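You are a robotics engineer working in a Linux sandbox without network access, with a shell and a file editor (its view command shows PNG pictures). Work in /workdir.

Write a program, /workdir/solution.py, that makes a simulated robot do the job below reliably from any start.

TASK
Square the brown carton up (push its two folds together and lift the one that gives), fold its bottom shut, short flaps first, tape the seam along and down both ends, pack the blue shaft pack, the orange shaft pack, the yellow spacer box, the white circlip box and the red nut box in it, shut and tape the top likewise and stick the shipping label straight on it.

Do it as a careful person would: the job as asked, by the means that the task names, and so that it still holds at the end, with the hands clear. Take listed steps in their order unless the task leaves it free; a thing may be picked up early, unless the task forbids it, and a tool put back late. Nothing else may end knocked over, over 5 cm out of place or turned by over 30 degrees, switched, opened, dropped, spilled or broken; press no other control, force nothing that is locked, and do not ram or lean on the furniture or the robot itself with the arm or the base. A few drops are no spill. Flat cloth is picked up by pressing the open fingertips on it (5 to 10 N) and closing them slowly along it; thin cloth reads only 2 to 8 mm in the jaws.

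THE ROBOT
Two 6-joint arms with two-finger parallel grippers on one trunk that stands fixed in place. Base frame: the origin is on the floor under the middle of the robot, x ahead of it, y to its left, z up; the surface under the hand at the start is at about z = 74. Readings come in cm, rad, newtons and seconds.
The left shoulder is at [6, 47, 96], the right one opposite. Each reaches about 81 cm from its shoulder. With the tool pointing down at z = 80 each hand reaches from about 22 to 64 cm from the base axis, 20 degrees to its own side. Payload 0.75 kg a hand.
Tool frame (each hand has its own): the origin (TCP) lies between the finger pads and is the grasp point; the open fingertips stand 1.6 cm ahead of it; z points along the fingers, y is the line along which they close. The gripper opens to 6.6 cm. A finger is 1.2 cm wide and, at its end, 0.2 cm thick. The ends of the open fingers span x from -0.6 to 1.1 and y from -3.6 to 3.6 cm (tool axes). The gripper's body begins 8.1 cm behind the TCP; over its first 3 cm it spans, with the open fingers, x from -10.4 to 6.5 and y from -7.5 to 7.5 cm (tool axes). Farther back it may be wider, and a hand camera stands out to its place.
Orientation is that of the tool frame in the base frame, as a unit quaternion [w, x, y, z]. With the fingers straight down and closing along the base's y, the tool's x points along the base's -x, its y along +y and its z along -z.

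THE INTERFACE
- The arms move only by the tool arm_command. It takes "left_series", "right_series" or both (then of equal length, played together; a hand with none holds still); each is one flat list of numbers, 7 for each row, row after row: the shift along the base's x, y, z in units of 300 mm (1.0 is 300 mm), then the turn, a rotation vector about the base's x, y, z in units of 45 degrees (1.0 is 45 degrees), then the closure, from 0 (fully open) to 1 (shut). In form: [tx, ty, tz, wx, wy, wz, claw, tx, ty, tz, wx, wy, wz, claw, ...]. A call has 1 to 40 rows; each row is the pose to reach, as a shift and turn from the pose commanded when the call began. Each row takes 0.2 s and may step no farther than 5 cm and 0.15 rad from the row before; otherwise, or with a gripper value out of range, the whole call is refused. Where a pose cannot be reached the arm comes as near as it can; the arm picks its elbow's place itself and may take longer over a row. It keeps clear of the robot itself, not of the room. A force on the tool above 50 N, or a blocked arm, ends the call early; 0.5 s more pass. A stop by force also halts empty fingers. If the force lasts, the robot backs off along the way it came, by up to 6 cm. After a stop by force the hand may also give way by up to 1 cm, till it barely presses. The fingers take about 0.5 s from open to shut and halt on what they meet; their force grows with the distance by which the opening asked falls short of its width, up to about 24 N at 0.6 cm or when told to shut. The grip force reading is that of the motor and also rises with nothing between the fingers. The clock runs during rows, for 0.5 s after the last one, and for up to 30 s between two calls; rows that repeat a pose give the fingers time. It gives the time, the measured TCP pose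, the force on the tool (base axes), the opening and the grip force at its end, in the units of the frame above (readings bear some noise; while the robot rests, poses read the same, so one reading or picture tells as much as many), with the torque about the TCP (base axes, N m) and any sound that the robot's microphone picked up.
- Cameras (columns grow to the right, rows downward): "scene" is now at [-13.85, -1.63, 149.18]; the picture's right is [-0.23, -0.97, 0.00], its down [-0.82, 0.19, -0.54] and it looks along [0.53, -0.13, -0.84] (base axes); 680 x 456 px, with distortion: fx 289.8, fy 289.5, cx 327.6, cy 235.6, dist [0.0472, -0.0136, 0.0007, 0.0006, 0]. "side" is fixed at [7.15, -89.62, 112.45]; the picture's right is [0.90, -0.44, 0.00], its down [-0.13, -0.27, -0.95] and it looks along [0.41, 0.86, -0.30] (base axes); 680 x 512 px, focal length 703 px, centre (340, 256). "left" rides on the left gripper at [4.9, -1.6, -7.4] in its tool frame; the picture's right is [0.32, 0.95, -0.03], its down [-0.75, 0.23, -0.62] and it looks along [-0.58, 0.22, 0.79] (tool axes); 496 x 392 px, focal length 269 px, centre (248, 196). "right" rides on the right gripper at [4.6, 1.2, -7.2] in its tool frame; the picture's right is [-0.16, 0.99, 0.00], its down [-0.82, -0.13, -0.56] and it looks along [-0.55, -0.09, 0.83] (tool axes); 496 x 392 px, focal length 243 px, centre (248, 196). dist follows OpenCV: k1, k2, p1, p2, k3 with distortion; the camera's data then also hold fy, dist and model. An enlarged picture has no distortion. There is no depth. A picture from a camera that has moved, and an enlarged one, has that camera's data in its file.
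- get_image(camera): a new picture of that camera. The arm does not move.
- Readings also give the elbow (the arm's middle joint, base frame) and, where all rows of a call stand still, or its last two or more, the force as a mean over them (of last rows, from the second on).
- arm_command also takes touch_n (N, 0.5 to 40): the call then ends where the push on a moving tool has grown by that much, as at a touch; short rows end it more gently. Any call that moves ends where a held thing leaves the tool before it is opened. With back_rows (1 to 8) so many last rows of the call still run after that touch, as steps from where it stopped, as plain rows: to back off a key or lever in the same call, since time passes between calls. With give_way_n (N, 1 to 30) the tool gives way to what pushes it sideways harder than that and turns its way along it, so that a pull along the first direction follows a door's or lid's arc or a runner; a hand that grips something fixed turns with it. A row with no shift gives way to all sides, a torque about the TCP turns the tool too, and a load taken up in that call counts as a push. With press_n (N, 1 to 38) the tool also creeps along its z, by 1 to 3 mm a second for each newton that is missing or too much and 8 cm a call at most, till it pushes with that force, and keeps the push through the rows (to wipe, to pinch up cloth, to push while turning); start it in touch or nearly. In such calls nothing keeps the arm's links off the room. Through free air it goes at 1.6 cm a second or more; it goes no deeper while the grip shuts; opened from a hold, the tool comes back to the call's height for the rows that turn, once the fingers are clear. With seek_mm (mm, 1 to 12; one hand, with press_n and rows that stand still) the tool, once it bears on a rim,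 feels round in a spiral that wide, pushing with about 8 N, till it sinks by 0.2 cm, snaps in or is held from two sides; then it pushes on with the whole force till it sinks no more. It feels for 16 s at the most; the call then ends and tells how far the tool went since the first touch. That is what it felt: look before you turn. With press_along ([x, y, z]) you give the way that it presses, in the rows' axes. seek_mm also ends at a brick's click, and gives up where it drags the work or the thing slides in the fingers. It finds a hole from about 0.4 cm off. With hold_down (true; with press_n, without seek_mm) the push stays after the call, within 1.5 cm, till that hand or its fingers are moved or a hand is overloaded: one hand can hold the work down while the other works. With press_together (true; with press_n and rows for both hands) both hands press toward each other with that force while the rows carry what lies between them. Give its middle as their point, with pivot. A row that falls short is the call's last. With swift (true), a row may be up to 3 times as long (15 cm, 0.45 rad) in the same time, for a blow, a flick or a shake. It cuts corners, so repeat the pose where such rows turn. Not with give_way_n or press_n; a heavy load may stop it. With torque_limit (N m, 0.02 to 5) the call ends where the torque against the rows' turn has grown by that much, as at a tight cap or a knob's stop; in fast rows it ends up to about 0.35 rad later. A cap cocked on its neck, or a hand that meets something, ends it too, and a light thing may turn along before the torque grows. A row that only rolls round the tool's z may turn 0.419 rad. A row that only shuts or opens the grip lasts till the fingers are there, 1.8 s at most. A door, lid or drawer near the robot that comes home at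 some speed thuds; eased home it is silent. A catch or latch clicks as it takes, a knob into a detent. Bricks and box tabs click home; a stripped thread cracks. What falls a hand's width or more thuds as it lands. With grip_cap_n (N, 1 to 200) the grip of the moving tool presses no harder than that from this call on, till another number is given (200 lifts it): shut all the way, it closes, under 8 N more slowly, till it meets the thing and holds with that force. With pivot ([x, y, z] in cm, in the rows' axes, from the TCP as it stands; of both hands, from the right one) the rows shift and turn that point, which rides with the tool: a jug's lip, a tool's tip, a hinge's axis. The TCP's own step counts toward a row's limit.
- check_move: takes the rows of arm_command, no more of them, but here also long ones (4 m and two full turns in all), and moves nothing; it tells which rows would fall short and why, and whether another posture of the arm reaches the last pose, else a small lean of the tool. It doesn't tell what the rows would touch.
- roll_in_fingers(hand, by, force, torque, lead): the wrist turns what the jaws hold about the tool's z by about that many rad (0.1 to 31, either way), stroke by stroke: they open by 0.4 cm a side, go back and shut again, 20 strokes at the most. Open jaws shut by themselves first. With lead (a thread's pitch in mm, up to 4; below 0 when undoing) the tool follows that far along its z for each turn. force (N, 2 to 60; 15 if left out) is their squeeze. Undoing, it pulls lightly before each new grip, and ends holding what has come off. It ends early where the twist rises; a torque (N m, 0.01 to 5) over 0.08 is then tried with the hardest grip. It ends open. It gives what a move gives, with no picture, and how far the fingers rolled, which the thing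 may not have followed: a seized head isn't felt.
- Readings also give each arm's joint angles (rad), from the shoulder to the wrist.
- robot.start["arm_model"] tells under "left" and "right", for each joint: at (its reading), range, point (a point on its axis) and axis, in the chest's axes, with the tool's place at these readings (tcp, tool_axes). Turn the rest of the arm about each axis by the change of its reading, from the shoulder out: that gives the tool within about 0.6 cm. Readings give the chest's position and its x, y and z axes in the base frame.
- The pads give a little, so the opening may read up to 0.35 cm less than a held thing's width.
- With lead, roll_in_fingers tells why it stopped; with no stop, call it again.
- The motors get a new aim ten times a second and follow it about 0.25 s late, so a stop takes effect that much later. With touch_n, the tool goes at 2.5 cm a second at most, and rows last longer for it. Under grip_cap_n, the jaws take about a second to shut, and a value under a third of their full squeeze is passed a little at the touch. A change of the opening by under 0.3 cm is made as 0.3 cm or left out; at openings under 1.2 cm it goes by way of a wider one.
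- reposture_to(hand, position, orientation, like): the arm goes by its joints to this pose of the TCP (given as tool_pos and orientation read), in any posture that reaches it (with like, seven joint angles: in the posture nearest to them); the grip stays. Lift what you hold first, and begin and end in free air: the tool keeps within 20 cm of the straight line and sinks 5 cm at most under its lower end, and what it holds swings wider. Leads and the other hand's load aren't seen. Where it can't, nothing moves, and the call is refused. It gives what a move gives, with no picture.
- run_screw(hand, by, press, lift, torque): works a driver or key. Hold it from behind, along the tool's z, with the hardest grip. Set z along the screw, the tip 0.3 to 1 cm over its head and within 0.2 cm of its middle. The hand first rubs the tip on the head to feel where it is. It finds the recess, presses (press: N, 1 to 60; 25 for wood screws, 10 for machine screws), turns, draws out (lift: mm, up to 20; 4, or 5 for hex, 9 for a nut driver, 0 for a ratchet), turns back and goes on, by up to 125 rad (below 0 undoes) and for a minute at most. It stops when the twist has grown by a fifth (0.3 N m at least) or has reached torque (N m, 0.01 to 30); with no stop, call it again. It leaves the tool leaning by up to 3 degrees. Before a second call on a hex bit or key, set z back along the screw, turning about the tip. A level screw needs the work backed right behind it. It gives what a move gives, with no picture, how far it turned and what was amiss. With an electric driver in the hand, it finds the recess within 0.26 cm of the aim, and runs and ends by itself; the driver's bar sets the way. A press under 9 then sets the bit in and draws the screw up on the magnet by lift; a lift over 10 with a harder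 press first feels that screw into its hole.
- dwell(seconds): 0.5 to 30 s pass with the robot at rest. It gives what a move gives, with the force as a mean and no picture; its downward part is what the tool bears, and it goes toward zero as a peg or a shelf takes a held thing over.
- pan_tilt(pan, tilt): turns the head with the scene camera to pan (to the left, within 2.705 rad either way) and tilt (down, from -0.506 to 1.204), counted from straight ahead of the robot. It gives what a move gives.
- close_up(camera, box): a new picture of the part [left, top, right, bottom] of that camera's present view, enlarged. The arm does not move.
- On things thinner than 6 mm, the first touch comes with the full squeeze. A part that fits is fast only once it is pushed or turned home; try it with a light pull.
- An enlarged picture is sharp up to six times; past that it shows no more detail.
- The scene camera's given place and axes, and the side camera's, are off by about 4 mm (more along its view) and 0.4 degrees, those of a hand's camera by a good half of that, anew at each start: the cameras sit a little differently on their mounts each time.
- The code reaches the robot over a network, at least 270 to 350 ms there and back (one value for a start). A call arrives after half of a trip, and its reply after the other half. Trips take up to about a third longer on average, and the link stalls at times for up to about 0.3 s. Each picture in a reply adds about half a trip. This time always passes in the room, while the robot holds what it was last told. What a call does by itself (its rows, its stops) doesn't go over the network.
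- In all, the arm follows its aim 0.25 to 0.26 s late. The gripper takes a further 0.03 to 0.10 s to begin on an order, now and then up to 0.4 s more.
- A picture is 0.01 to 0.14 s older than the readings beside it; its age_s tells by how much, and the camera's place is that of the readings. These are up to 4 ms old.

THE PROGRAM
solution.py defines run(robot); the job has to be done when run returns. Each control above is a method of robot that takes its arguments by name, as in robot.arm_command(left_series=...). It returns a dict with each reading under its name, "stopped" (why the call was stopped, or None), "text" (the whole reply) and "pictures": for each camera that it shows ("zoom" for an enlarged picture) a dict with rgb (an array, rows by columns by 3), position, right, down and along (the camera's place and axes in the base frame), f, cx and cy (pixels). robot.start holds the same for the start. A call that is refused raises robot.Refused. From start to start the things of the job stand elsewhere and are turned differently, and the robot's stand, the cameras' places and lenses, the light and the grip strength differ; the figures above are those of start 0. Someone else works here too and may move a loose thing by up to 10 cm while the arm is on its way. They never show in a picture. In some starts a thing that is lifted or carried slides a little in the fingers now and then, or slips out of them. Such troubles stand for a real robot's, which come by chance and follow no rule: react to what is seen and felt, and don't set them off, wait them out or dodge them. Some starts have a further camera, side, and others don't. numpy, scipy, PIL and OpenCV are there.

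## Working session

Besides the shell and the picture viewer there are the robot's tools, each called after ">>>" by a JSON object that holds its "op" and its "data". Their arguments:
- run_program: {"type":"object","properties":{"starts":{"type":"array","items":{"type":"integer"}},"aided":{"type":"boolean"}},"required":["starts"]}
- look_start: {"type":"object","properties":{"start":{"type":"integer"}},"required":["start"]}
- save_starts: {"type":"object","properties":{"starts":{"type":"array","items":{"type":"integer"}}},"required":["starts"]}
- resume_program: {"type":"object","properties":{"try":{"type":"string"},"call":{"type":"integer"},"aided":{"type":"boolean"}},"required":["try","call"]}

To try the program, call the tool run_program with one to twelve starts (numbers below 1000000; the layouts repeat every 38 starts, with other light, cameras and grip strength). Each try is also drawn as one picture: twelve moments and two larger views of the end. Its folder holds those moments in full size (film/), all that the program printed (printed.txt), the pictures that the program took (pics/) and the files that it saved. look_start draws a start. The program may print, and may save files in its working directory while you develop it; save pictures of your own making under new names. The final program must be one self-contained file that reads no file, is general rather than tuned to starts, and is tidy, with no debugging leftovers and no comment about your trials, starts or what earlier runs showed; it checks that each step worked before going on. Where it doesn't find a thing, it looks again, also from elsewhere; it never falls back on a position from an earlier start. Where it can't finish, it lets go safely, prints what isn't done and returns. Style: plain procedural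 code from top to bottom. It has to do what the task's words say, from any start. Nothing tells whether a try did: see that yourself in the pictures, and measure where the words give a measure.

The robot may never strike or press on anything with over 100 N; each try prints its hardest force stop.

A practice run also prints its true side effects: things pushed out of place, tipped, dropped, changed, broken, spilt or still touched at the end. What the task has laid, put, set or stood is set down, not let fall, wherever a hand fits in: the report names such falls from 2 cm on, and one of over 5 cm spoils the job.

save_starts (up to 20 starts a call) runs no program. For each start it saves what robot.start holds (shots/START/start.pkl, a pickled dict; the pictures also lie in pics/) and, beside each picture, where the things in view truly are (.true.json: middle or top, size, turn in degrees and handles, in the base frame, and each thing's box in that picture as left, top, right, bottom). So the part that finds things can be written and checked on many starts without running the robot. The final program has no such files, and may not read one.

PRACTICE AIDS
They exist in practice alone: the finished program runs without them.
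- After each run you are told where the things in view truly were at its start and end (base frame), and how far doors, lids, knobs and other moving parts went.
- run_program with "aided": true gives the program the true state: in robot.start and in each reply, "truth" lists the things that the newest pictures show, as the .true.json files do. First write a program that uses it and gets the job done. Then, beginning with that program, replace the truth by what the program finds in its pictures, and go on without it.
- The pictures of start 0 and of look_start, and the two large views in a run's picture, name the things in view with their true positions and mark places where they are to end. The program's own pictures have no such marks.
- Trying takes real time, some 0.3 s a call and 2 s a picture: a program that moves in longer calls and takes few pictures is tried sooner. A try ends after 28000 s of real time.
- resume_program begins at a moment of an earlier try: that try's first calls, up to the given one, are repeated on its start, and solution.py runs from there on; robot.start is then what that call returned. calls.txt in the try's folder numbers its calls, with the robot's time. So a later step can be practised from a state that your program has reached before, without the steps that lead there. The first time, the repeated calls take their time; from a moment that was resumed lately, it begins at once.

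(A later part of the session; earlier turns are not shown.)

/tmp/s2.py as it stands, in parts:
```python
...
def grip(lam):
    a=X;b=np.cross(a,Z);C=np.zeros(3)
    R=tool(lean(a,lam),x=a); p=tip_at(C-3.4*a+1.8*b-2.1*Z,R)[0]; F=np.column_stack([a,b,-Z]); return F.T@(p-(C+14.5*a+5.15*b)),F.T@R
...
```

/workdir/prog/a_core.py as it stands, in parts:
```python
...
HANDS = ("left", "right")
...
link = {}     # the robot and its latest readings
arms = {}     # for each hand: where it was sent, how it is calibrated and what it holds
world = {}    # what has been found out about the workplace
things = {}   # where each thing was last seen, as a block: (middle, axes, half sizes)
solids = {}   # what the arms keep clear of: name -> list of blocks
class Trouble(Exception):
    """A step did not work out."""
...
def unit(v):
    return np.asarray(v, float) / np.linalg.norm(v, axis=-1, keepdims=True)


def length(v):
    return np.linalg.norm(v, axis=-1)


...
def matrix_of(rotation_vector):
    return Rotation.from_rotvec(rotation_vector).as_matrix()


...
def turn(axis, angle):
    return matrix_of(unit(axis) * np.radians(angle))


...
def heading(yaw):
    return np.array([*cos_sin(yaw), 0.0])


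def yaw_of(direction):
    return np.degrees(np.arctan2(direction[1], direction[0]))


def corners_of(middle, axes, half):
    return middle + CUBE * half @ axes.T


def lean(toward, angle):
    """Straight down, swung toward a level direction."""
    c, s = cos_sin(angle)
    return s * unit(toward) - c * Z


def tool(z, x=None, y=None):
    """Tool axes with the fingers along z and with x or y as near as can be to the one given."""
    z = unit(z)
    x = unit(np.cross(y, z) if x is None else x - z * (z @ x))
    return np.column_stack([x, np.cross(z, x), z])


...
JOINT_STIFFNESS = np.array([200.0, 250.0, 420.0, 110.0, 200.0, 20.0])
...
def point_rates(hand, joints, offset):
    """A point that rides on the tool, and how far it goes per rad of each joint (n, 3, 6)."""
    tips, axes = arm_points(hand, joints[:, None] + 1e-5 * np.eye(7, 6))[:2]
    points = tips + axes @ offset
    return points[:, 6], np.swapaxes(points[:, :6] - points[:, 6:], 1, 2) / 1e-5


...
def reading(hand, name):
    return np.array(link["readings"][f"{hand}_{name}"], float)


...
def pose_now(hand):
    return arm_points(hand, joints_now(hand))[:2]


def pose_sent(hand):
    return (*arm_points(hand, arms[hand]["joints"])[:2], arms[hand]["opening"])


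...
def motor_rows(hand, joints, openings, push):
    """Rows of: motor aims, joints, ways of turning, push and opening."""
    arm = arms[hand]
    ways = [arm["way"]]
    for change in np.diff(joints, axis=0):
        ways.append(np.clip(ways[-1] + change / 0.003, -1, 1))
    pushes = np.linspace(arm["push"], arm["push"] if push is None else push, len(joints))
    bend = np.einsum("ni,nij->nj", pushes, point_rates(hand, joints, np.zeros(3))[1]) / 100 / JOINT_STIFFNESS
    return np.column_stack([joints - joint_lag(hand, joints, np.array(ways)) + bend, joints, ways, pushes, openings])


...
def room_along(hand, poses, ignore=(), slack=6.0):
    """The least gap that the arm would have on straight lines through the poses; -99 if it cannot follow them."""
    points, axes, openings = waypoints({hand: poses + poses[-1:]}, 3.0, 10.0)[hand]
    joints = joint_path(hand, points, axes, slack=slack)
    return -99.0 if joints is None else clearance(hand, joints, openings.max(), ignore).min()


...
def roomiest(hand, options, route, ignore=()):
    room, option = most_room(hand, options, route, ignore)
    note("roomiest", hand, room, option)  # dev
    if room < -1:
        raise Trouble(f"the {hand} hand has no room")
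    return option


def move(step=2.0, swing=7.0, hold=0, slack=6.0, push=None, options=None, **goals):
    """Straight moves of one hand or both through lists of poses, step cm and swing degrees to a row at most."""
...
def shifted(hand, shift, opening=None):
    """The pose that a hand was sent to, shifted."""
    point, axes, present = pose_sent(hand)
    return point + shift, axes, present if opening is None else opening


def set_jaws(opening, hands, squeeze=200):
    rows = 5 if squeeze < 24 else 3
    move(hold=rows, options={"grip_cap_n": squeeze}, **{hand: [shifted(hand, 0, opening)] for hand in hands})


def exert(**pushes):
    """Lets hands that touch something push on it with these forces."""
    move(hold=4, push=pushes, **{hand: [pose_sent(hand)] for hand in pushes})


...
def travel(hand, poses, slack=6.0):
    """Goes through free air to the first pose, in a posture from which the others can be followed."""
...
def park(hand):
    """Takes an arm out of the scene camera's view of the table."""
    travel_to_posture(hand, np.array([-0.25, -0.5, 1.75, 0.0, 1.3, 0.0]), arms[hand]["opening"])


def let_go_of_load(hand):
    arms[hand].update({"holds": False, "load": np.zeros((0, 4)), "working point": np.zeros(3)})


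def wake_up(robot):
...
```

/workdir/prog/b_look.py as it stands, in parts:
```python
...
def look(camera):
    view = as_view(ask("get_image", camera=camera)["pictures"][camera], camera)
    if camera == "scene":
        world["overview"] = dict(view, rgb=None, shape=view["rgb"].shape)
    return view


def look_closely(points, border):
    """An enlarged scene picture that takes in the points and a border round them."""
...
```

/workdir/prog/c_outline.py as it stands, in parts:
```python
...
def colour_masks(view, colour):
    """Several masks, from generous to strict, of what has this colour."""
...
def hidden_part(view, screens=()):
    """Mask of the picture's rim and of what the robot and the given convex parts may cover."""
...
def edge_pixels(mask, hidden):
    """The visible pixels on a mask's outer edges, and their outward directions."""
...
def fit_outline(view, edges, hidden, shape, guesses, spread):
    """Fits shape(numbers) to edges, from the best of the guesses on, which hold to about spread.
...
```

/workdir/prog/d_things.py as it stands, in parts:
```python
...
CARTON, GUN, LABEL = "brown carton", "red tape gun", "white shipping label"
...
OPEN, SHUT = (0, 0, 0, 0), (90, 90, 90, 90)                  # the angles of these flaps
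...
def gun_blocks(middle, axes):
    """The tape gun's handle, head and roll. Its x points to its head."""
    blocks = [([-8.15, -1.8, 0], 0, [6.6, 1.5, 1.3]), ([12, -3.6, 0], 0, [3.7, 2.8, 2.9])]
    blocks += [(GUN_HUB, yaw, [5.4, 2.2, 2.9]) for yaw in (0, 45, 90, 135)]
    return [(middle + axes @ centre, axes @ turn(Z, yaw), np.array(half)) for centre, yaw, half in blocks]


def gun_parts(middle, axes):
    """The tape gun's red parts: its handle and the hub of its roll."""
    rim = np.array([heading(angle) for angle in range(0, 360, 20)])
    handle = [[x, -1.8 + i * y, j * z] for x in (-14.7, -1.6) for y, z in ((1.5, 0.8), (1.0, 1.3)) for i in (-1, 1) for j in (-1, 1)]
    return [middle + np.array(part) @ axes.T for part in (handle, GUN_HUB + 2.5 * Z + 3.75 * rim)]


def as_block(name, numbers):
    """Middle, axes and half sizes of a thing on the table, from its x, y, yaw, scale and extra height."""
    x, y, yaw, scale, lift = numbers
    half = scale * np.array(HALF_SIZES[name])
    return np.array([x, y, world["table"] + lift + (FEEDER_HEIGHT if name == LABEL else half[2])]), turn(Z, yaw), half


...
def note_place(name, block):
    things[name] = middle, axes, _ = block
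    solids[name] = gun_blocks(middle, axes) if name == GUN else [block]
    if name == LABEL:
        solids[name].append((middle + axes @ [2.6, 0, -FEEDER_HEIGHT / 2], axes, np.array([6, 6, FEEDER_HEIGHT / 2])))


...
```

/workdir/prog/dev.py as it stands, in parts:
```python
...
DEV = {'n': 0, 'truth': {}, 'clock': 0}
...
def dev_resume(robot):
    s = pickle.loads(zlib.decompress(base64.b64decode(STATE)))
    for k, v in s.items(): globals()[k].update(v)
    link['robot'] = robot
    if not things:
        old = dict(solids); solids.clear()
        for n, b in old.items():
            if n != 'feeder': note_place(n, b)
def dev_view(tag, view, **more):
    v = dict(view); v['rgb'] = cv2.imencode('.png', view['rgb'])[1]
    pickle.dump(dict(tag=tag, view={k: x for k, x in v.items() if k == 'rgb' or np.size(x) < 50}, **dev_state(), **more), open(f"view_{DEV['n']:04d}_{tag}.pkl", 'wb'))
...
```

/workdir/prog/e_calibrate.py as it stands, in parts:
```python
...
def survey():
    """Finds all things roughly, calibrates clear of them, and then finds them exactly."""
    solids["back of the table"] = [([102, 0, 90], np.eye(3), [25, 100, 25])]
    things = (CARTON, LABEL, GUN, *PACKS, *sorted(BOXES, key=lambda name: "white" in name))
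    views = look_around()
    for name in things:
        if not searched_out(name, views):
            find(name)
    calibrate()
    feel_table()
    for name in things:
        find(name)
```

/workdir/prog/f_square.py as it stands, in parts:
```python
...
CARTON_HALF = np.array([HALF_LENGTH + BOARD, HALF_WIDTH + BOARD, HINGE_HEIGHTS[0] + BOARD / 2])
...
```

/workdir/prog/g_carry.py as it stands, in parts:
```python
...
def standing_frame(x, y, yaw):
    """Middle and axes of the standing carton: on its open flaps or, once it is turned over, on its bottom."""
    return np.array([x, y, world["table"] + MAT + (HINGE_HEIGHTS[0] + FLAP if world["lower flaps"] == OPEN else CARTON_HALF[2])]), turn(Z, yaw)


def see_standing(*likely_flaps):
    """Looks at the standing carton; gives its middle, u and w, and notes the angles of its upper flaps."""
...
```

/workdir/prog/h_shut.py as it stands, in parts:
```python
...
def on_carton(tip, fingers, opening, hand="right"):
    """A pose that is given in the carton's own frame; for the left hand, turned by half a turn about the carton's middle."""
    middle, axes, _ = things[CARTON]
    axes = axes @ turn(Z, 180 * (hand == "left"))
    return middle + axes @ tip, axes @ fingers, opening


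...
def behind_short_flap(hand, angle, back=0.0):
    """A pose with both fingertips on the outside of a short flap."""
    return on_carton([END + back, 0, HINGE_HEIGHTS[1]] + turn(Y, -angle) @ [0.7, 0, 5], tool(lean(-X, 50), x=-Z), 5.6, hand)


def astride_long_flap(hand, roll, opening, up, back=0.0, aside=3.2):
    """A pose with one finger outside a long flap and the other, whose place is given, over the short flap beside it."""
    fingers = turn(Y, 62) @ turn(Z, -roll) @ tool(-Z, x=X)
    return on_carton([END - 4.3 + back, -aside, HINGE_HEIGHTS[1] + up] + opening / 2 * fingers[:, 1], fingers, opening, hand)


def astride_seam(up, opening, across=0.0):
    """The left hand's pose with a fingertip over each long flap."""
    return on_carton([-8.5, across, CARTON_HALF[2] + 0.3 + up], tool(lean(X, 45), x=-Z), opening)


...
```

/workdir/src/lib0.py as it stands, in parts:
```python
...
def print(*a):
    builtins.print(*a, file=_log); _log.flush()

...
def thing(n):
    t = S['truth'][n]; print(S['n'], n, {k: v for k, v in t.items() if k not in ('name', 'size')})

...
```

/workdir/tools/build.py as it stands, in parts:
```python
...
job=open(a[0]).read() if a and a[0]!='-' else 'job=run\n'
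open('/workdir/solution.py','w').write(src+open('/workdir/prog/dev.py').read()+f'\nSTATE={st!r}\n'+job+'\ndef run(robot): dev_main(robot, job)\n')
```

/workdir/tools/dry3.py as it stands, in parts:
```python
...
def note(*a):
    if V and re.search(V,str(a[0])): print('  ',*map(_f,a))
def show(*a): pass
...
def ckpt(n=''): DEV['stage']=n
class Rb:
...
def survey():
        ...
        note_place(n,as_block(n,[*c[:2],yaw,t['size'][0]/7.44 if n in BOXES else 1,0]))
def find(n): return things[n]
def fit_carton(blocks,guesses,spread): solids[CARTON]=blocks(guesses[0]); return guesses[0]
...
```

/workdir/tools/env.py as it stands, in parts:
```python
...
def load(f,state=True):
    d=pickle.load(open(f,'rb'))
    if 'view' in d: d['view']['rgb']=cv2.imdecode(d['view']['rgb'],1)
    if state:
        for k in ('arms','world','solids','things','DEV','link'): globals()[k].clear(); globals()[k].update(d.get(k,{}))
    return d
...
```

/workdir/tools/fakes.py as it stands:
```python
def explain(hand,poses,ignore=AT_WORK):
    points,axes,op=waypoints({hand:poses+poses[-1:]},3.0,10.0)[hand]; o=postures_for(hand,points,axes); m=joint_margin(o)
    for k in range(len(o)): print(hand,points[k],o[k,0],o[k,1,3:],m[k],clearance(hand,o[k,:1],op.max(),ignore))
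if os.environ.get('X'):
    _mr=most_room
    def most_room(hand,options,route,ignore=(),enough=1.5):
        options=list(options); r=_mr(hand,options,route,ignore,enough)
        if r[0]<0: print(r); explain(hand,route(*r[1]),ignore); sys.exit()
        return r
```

```bash
cd /workdir && python3 - <<'EOF'
s=open('prog/a_core.py').read()
s=s.replace('''    bend = np.einsum("ni,nij->nj", pushes, point_rates(hand, joints, np.zeros(3))[1]) / 100 / JOINT_STIFFNESS
''','''    torques = (np.einsum("ni,nij->nj", pushes, point_rates(hand, joints, arm["working point"])[1])
               + arm["weight"] * point_rates(hand, joints, arm["weight point"])[1][:, 2])
    bend = torques / 100 / JOINT_STIFFNESS
''')
s=s.replace('''{"holds": False, "load": np.zeros((0, 4)), "working point": np.zeros(3)}''','''{"holds": None, "load": np.zeros((0, 4)), "working point": np.zeros(3), "weight point": np.zeros(3), "weight": 0.0}''')
open('prog/a_core.py','w').write(s)
s=open('prog/dev.py').read()
s=s.replace('''    link['robot'] = robot
''','''    link['robot'] = robot
    for h in HANDS:
        if 'weight' not in arms[h]: let_go_of_load(h)
    world.setdefault('homes', dict(things))
''')
s+='''def dev_gun(tag):
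    look_closely(corners_of(*things[CARTON]), 25); g = DEV['truth'].get(GUN)
    if not g or g['n'] != DEV['n']: return note(tag, 'sounds', link['sounds'].replace('heard:', ''))
    M, B, _ = things[CARTON]; C = np.array(g['centre']); d = unit(np.array(g['handles'][0]) - C); m, ax = carried_frame('right')
    z = unit(ax[:, 2] - d * (ax[:, 2] @ d)); a = -turn(z, -10.4) @ d; r = C + 14.5 * a - 5.15 * np.cross(z, a); p, R = pose_now('right'); pc, Rc, _ = pose_sent('right'); w = arms['right']['working point']
    c = DEV['truth'][CARTON]; c = np.array(c['centre']) - DEV['gauge']
    note(tag, 'roller true', (r - DEV['gauge'] - M) @ B, 'model', (p + R @ w - M) @ B, 'sent', (pc + Rc @ w - M) @ B, 'mid err', (m - C + DEV['gauge']) @ ax, 'w', reading('right', 'width'), 'carton', (c - M) @ B, link['sounds'].replace('heard:', '').count('rip'), 'snap' in link['sounds'])
'''
open('prog/dev.py','w').write(s)
s=open('tools/dry3.py').read()
s=s.replace("def find(n): return things[n]","    note_place(GUN,as_block(GUN,[*json.load(open('/workdir/tools/guns.json'))[str(Rb.s)],1,0])); world['homes']=dict(things)\ndef find(n): return things[n]")
open('tools/dry3.py','w').write(s)
s=open('prog/e_calibrate.py').read()
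s=s.replace('''    things = (CARTON, LABEL''','''    names = (CARTON, LABEL''').replace("for name in things:","for name in names:")+'''    world["homes"] = dict(things)
'''
open('prog/e_calibrate.py','w').write(s)
EOF
cat >> tools/fakes.py <<'EOF'
def spotted(n,*a):
    note_place(n,things[n]); return True
def dev_gun(*a): pass
def gripped(*a): return True
def heard(s): return 9
def see_gun_in_hand(): pass
EOF
cat > prog/i_take.py <<'EOF'
# ------------------------------------------------------------------ taking things and setting them down

def in_frame(frame, tip, fingers, opening):
    """A pose that is given in the own frame of a thing."""
    return frame[0] + frame[1] @ tip, frame[1] @ fingers, opening


def come_to(hand, name, plan):
    """Takes a hand to the start of the route that plan() gives; anew if the thing was moved meanwhile."""
    for _ in range(4):
        before = corners_of(*things[name])
        travel(hand, plan())
        if not spotted(name, look(hand), 0.4):
            find(name)
        if length(corners_of(*things[name]) - before).max() < 1.5:
            return plan()
    raise Trouble(f"the {name} does not keep still")


def gripped(hand, width):
    return abs(reading(hand, "width") + 0.2 - width) < 0.7


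def balls_of(blocks):
    """Rows of x, y, z and radius of balls that fill the blocks."""
    return np.array([[*(middle + way * axes[:, 0]), length(half[1:])] for middle, axes, half in blocks
                     for way in np.linspace(-1, 1, int(half[0] / half[1]) + 1) * (half[0] - half[1])])


def note_grip(hand, name, frame, weight, working_point=(0, 0, 0)):
    """Notes that a hand holds a thing whose middle and axes are now as the frame gives them."""
    (tip, fingers), (middle, axes) = pose_now(hand), frame[:2]
    balls = balls_of(gun_blocks(middle, axes) if name == GUN else [(middle, axes, things[name][2])])
    balls[:, :3] = (balls[:, :3] - tip) @ fingers
    arms[hand].update({"holds": name, "grip": ((tip - middle) @ axes, axes.T @ fingers), "load": balls, "weight": weight,
                       "weight point": (middle - tip) @ fingers, "working point": (middle + axes @ working_point - tip) @ fingers})
    solids.pop(name, None)


def holding_at(hand, frame):
    """The pose that brings what a hand holds to this middle and these axes."""
    return in_frame(frame, *arms[hand]["grip"], arms[hand]["opening"])


def carried_frame(hand):
    (tip, fingers), (offset, grip) = pose_now(hand), arms[hand]["grip"]
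    return tip - fingers @ grip.T @ offset, fingers @ grip.T


def release(hand, opening):
    """Lets go of what a hand has set down, and notes where it lies."""
    name, (middle, axes) = arms[hand]["holds"], carried_frame(hand)
    let_go_of_load(hand)
    move(hold=1, **{hand: [pose_sent(hand)]})
    set_jaws(opening, [hand])
    note_place(name, (middle, turn(Z, yaw_of(axes[:, 0])), things[name][2]))
EOF
cat > prog/j_tape.py <<'EOF'
# ------------------------------------------------------------------ taping

GUN_GRIP, GUN_ROLLER, GUN_WEIGHT = np.array([-3.4, -1.8, -2.1]), np.array([14.5, -5.15, 0.0]), 3.5
# The roller's way over the carton, as rows of u, height and the gun's slant.
UP_RIGHT_END = [(17.5, -0.8, -22), (14.8, -0.8, -22), (14.8, 5.2, -22)]
OVER_RIGHT_EDGE = [(14.5, 6.0, -18), (13.6, 6.2, -15)]
ALONG_TOP = [(0, 6.2, -15), (-7, 6.2, 0), (-13.6, 6.2, 48)]
OVER_LEFT_EDGE = [(-14.6, 6.0, 58), (-14.9, 5.0, 64)]
DOWN_LEFT_END = [(-14.8, -1.0, 64), (-15.6, -1.0, 35), (-22, 0, 40), (-20, 14, 35)]


def heard(sound):
    return link["sounds"].count(sound)


def gun_on_carton(along_seam, height, slant):
    """The gun's middle and axes with its roller in the plane of the seam."""
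    middle, axes, _ = things[CARTON]
    gun_axes = axes @ turn(Y, 90 - slant) @ turn(X, 90)
    return middle + axes @ [along_seam, 0, height] - gun_axes @ GUN_ROLLER, gun_axes


def taping_route(rows):
    return [holding_at("right", gun_on_carton(*row)) for row in rows]


def route_to_gun():
    def route(slant, swivel):
        return [in_frame(things[GUN], GUN_GRIP + up * Z, turn(Z, swivel) @ tool(lean(X, slant), x=X), 5.5) for up in (12, 3, 0)]

    return route(*roomiest("right", itertools.product((33, 27, 21, 15), (0, 8, -8)), route, (GUN, "table")))


def see_gun_in_hand():
    """Corrects the noted grip on the gun by a picture of its red parts."""
    middle, axes = carried_frame("right")

    def frame(numbers):
        turned = axes @ matrix_of(np.radians(numbers[3:]))
        return middle + axes @ (GUN_GRIP + numbers[:3]) - turned @ GUN_GRIP, turned

    view = look_closely(np.vstack(gun_parts(middle, axes)), 5)
    hidden = hidden_part(view)
    numbers, agreement, seen = max((fit_outline(view, edge_pixels(mask, hidden), hidden, lambda n: gun_parts(*frame(n)),
                                                [np.array([0, 0, 0, 0, swing, 0]) for swing in range(-24, 25, 6)], np.array([0.4, 0.15, 0.4, 3, 8, 3]))
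                                    for mask in colour_masks(view, "red")), key=lambda fit: fit[1] * fit[2])
    dev_view("gun", view, parts=gun_parts(*frame(numbers))); note("gun in hand", numbers, agreement, seen)  # dev
    if agreement > 0.6 and seen > 0.25:
        note_grip("right", GUN, frame(numbers), GUN_WEIGHT, GUN_ROLLER)


def take_gun():
    route = come_to("right", GUN, route_to_gun)
    move(right=route[1:2])
    move(step=0.7, hold=1, right=route[2:])
    set_jaws(0, ["right"])
    show("gun grip", ["right"])  # dev
    middle, axes, _ = things[GUN]
    tip, fingers = pose_now("right")
    squared = turn(Z, yaw_of(fingers[:, 0]))
    note_grip("right", GUN, (tip - squared @ [GUN_GRIP[0], GUN_GRIP[1], tip[2] - middle[2]], squared), GUN_WEIGHT, GUN_ROLLER)
    move(step=1.2, right=[shifted("right", 12 * Z)])
    show("gun up", ["right"])  # dev


def put_gun_back():
    middle, axes, _ = things[GUN]
    route = [holding_at("right", (middle + up * Z, axes)) for up in (12, 3, -0.1)]
    travel("right", route)
    move(right=route[1:2])
    move(step=0.5, hold=1, right=route[2:])
    release("right", 5.5)
    move(right=[shifted("right", 12 * Z)])


def beside_seam(up, along_seam=-3.0, swivel=45.0, slant=50.0):
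    """The pose in which the left hand holds the carton down out of the gun's way."""
    return on_carton([along_seam, 6, CARTON_HALF[2] + 0.3 + up], tool(lean(heading(-swivel), slant), x=-Z), 0)


def run_tape():
    """Rolls the tape up the right end, along the seam and down the left end, and cuts it."""
    exert(left=-26 * Z)
    travel("right", taping_route([(19, 9, -22)] + UP_RIGHT_END + ALONG_TOP + DOWN_LEFT_END))
    dev_gun("above")  # dev
    see_gun_in_hand()
    _, u, _ = see_standing(SHUT)
    dev_gun("seen"); ckpt()  # dev
    link["sounds"] = ""
    move(right=taping_route(UP_RIGHT_END[:1]))
    move(step=0.5, hold=1, push={"right": -6 * u}, right=taping_route(UP_RIGHT_END[1:2]))
    dev_gun("in")  # dev
    move(step=0.6, right=taping_route(UP_RIGHT_END[2:]))
    dev_gun("up")  # dev
    move(step=0.3, push={"right": -7 * Z}, right=taping_route(OVER_RIGHT_EDGE))
    dev_gun("edge")  # dev
    move(step=1, right=taping_route(ALONG_TOP[:1]))
    dev_gun("top")  # dev
    exert(left=0 * Z)
    move(left=[astride_seam(4, 5)])
    travel("left", [beside_seam(up) for up in (5, 0)])
    move(step=1, right=taping_route(ALONG_TOP[1:2]))
    move(step=1, left=[beside_seam(0)])
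    exert(left=-26 * Z)
    _, u, _ = see_standing(SHUT)
    dev_gun("held"); show(); ckpt()  # dev
    move(step=0.7, swing=4, right=taping_route(ALONG_TOP[2:]))
    dev_gun("top end")  # dev
    move(step=0.3, swing=3, push={"right": 6 * u}, right=taping_route(OVER_LEFT_EDGE))
    dev_gun("edge")  # dev
    move(step=0.6, right=taping_route(DOWN_LEFT_END[:1]))
    dev_gun("down")  # dev
    move(step=0.6, swing=3, right=taping_route(DOWN_LEFT_END[1:2]))
    dev_gun("cut")  # dev
    move(step=1, push={"right": 0 * u}, right=taping_route(DOWN_LEFT_END[2:3]))
    dev_gun("off")  # dev
    move(right=taping_route(DOWN_LEFT_END[3:]))
    exert(left=0 * Z)
    move(left=[beside_seam(6)])
    dev_gun("away")  # dev
    park("left")


def tape_seam():
    take_gun()
    run_tape()
    put_gun_back()
    park("right")
    see_standing(SHUT)
EOF
cat > /tmp/w.py <<'EOF'
def job(robot):
    wake_up(robot); survey(); take_gun(); solids.clear()
    for low in (OPEN,SHUT):
      world['lower flaps']=low
      for yaw in (-50,-60,-70,-80):
        print('yaw',yaw,'low',low[0])
        for x in (36,39,42):
            row=''
            for y in (-6,-9,-12,-15,-18):
                things[CARTON]=(*standing_frame(x,y,yaw),CARTON_HALF)
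                r=room_along('right',taping_route([(19,9,-22)]+UP_RIGHT_END+OVER_RIGHT_EDGE+ALONG_TOP+OVER_LEFT_EDGE+DOWN_LEFT_END),(*HANDS,'table'))
                l=arms['right']['load']; arms['right']['load']=l[:0]
                f=[room_along(h,[behind_short_flap(h,*a) for a in ((-20,3),(0,0),(110,0),(45,7))]+[astride_long_flap(h,*a) for a in ((20,6.6,4.3,7.5,6),(20,6.6,-0.8),(80,6.6,0.3),(80,6.6,1.2,8))],HANDS) for h in HANDS]; arms['right']['load']=l
                b=room_along('left',[beside_seam(5),beside_seam(0)],HANDS)
                row+=' | '+' '.join('%2.0f'%min(v,9) if v>-99 else ' -' for v in (r,*f,b))
            print(x,row)
EOF
python3 tools/dry3.py /tmp/w.py 20
```

```text
yaw -50 low 0
36  |  -  8  9  9 |  -  8  9  9 |  -  8  9  9 |  2  8  9  9 |  2  8  9  9
39  |  -  9  9  9 |  -  9  9  9 |  -  9  9  9 |  4  9  9  9 |  4  9  9  9
42  |  -  9  -  9 |  -  9  -  9 |  -  9  -  9 |  6  9  -  9 |  6  9  -  -
yaw -60 low 0
36  |  -  9  9  9 |  -  9  9  9 |  -  9  9  9 |  -  9  9  9 |  -  9  9  -
39  |  -  9  9  9 |  -  9  9  9 |  -  9  9  9 |  -  9  9  - |  -  9  9  -
42  |  -  9  9  9 |  -  9  9  9 |  -  9  9  - |  -  9  9  - |  -  9  9  -
yaw -70 low 0
36  |  -  9  9  9 |  -  9  9  9 |  -  9  9  9 |  -  9  9  - |  -  9  9  -
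39  |  -  9  9  9 |  -  9  9  - |  -  9  9  - |  -  9  9  - |  -  9  9  -
42  |  -  9  9  - |  -  9  9  - |  -  9  9  - |  -  9  9  - |  -  9  9  -
yaw -80 low 0
36  |  -  9  9  9 |  -  9  9  - |  -  9  9  - |  -  9  9  - |  -  9  9  -
39  |  -  9  9  - |  -  9  9  - |  -  9  9  - |  -  9  9  - |  -  9  9  -
42  |  -  9  9  - |  -  9  9  - |  -  9  9  - |  -  9  9  - |  -  9  9  -
yaw -50 low 90
36  |  -  2  9  9 | -2  2  9  9 | -2  2  9  9 | -2  2  9  9 | -2  2  9  9
39  |  -  3  9  9 | -1  3  9  9 | -1  3  9  9 | -1  3  9  9 | -1  3  9  9
42  |  -  5  -  9 | -1  5  -  9 | -1  5  -  9 | -1  5  9  9 | -1  5  9  9
yaw -60 low 90
36  |  -  4  9  9 |  -  4  9  9 |  -  4  9  9 | -1  4  9  9 | -1  4  9  9
39  |  -  6  9  9 |  -  6  9  9 |  -  6  9  9 | -1  6  9  9 | -1  6  9  -
42  |  -  8  9  9 |  -  8  9  9 |  -  8  9  9 | -1  8  9  - | -1  8  9  -
yaw -70 low 90
36  |  -  5  9  9 |  -  5  9  9 |  -  5  9  9 |  -  5  9  - |  -  5  9  -
39  |  -  8  9  9 |  -  8  9  9 |  -  8  9  - |  -  8  9  - |  -  8  9  -
42  |  -  9  9  9 |  -  9  9  - |  -  9  9  - |  -  9  9  - |  -  9  9  -
yaw -80 low 90
36  |  -  8  8  9 |  -  8  8  - |  -  8  8  - |  -  8  8  - |  -  8  8  -
39  |  -  9  9  - |  -  9  9  - |  -  9  9  - |  -  9  9  - |  -  9  9  -
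42  |  -  9  9  - |  -  9  9  - |  -  9  9  - |  -  9  9  - |  -  9  9  -
20 ok 26 11 0.7
```

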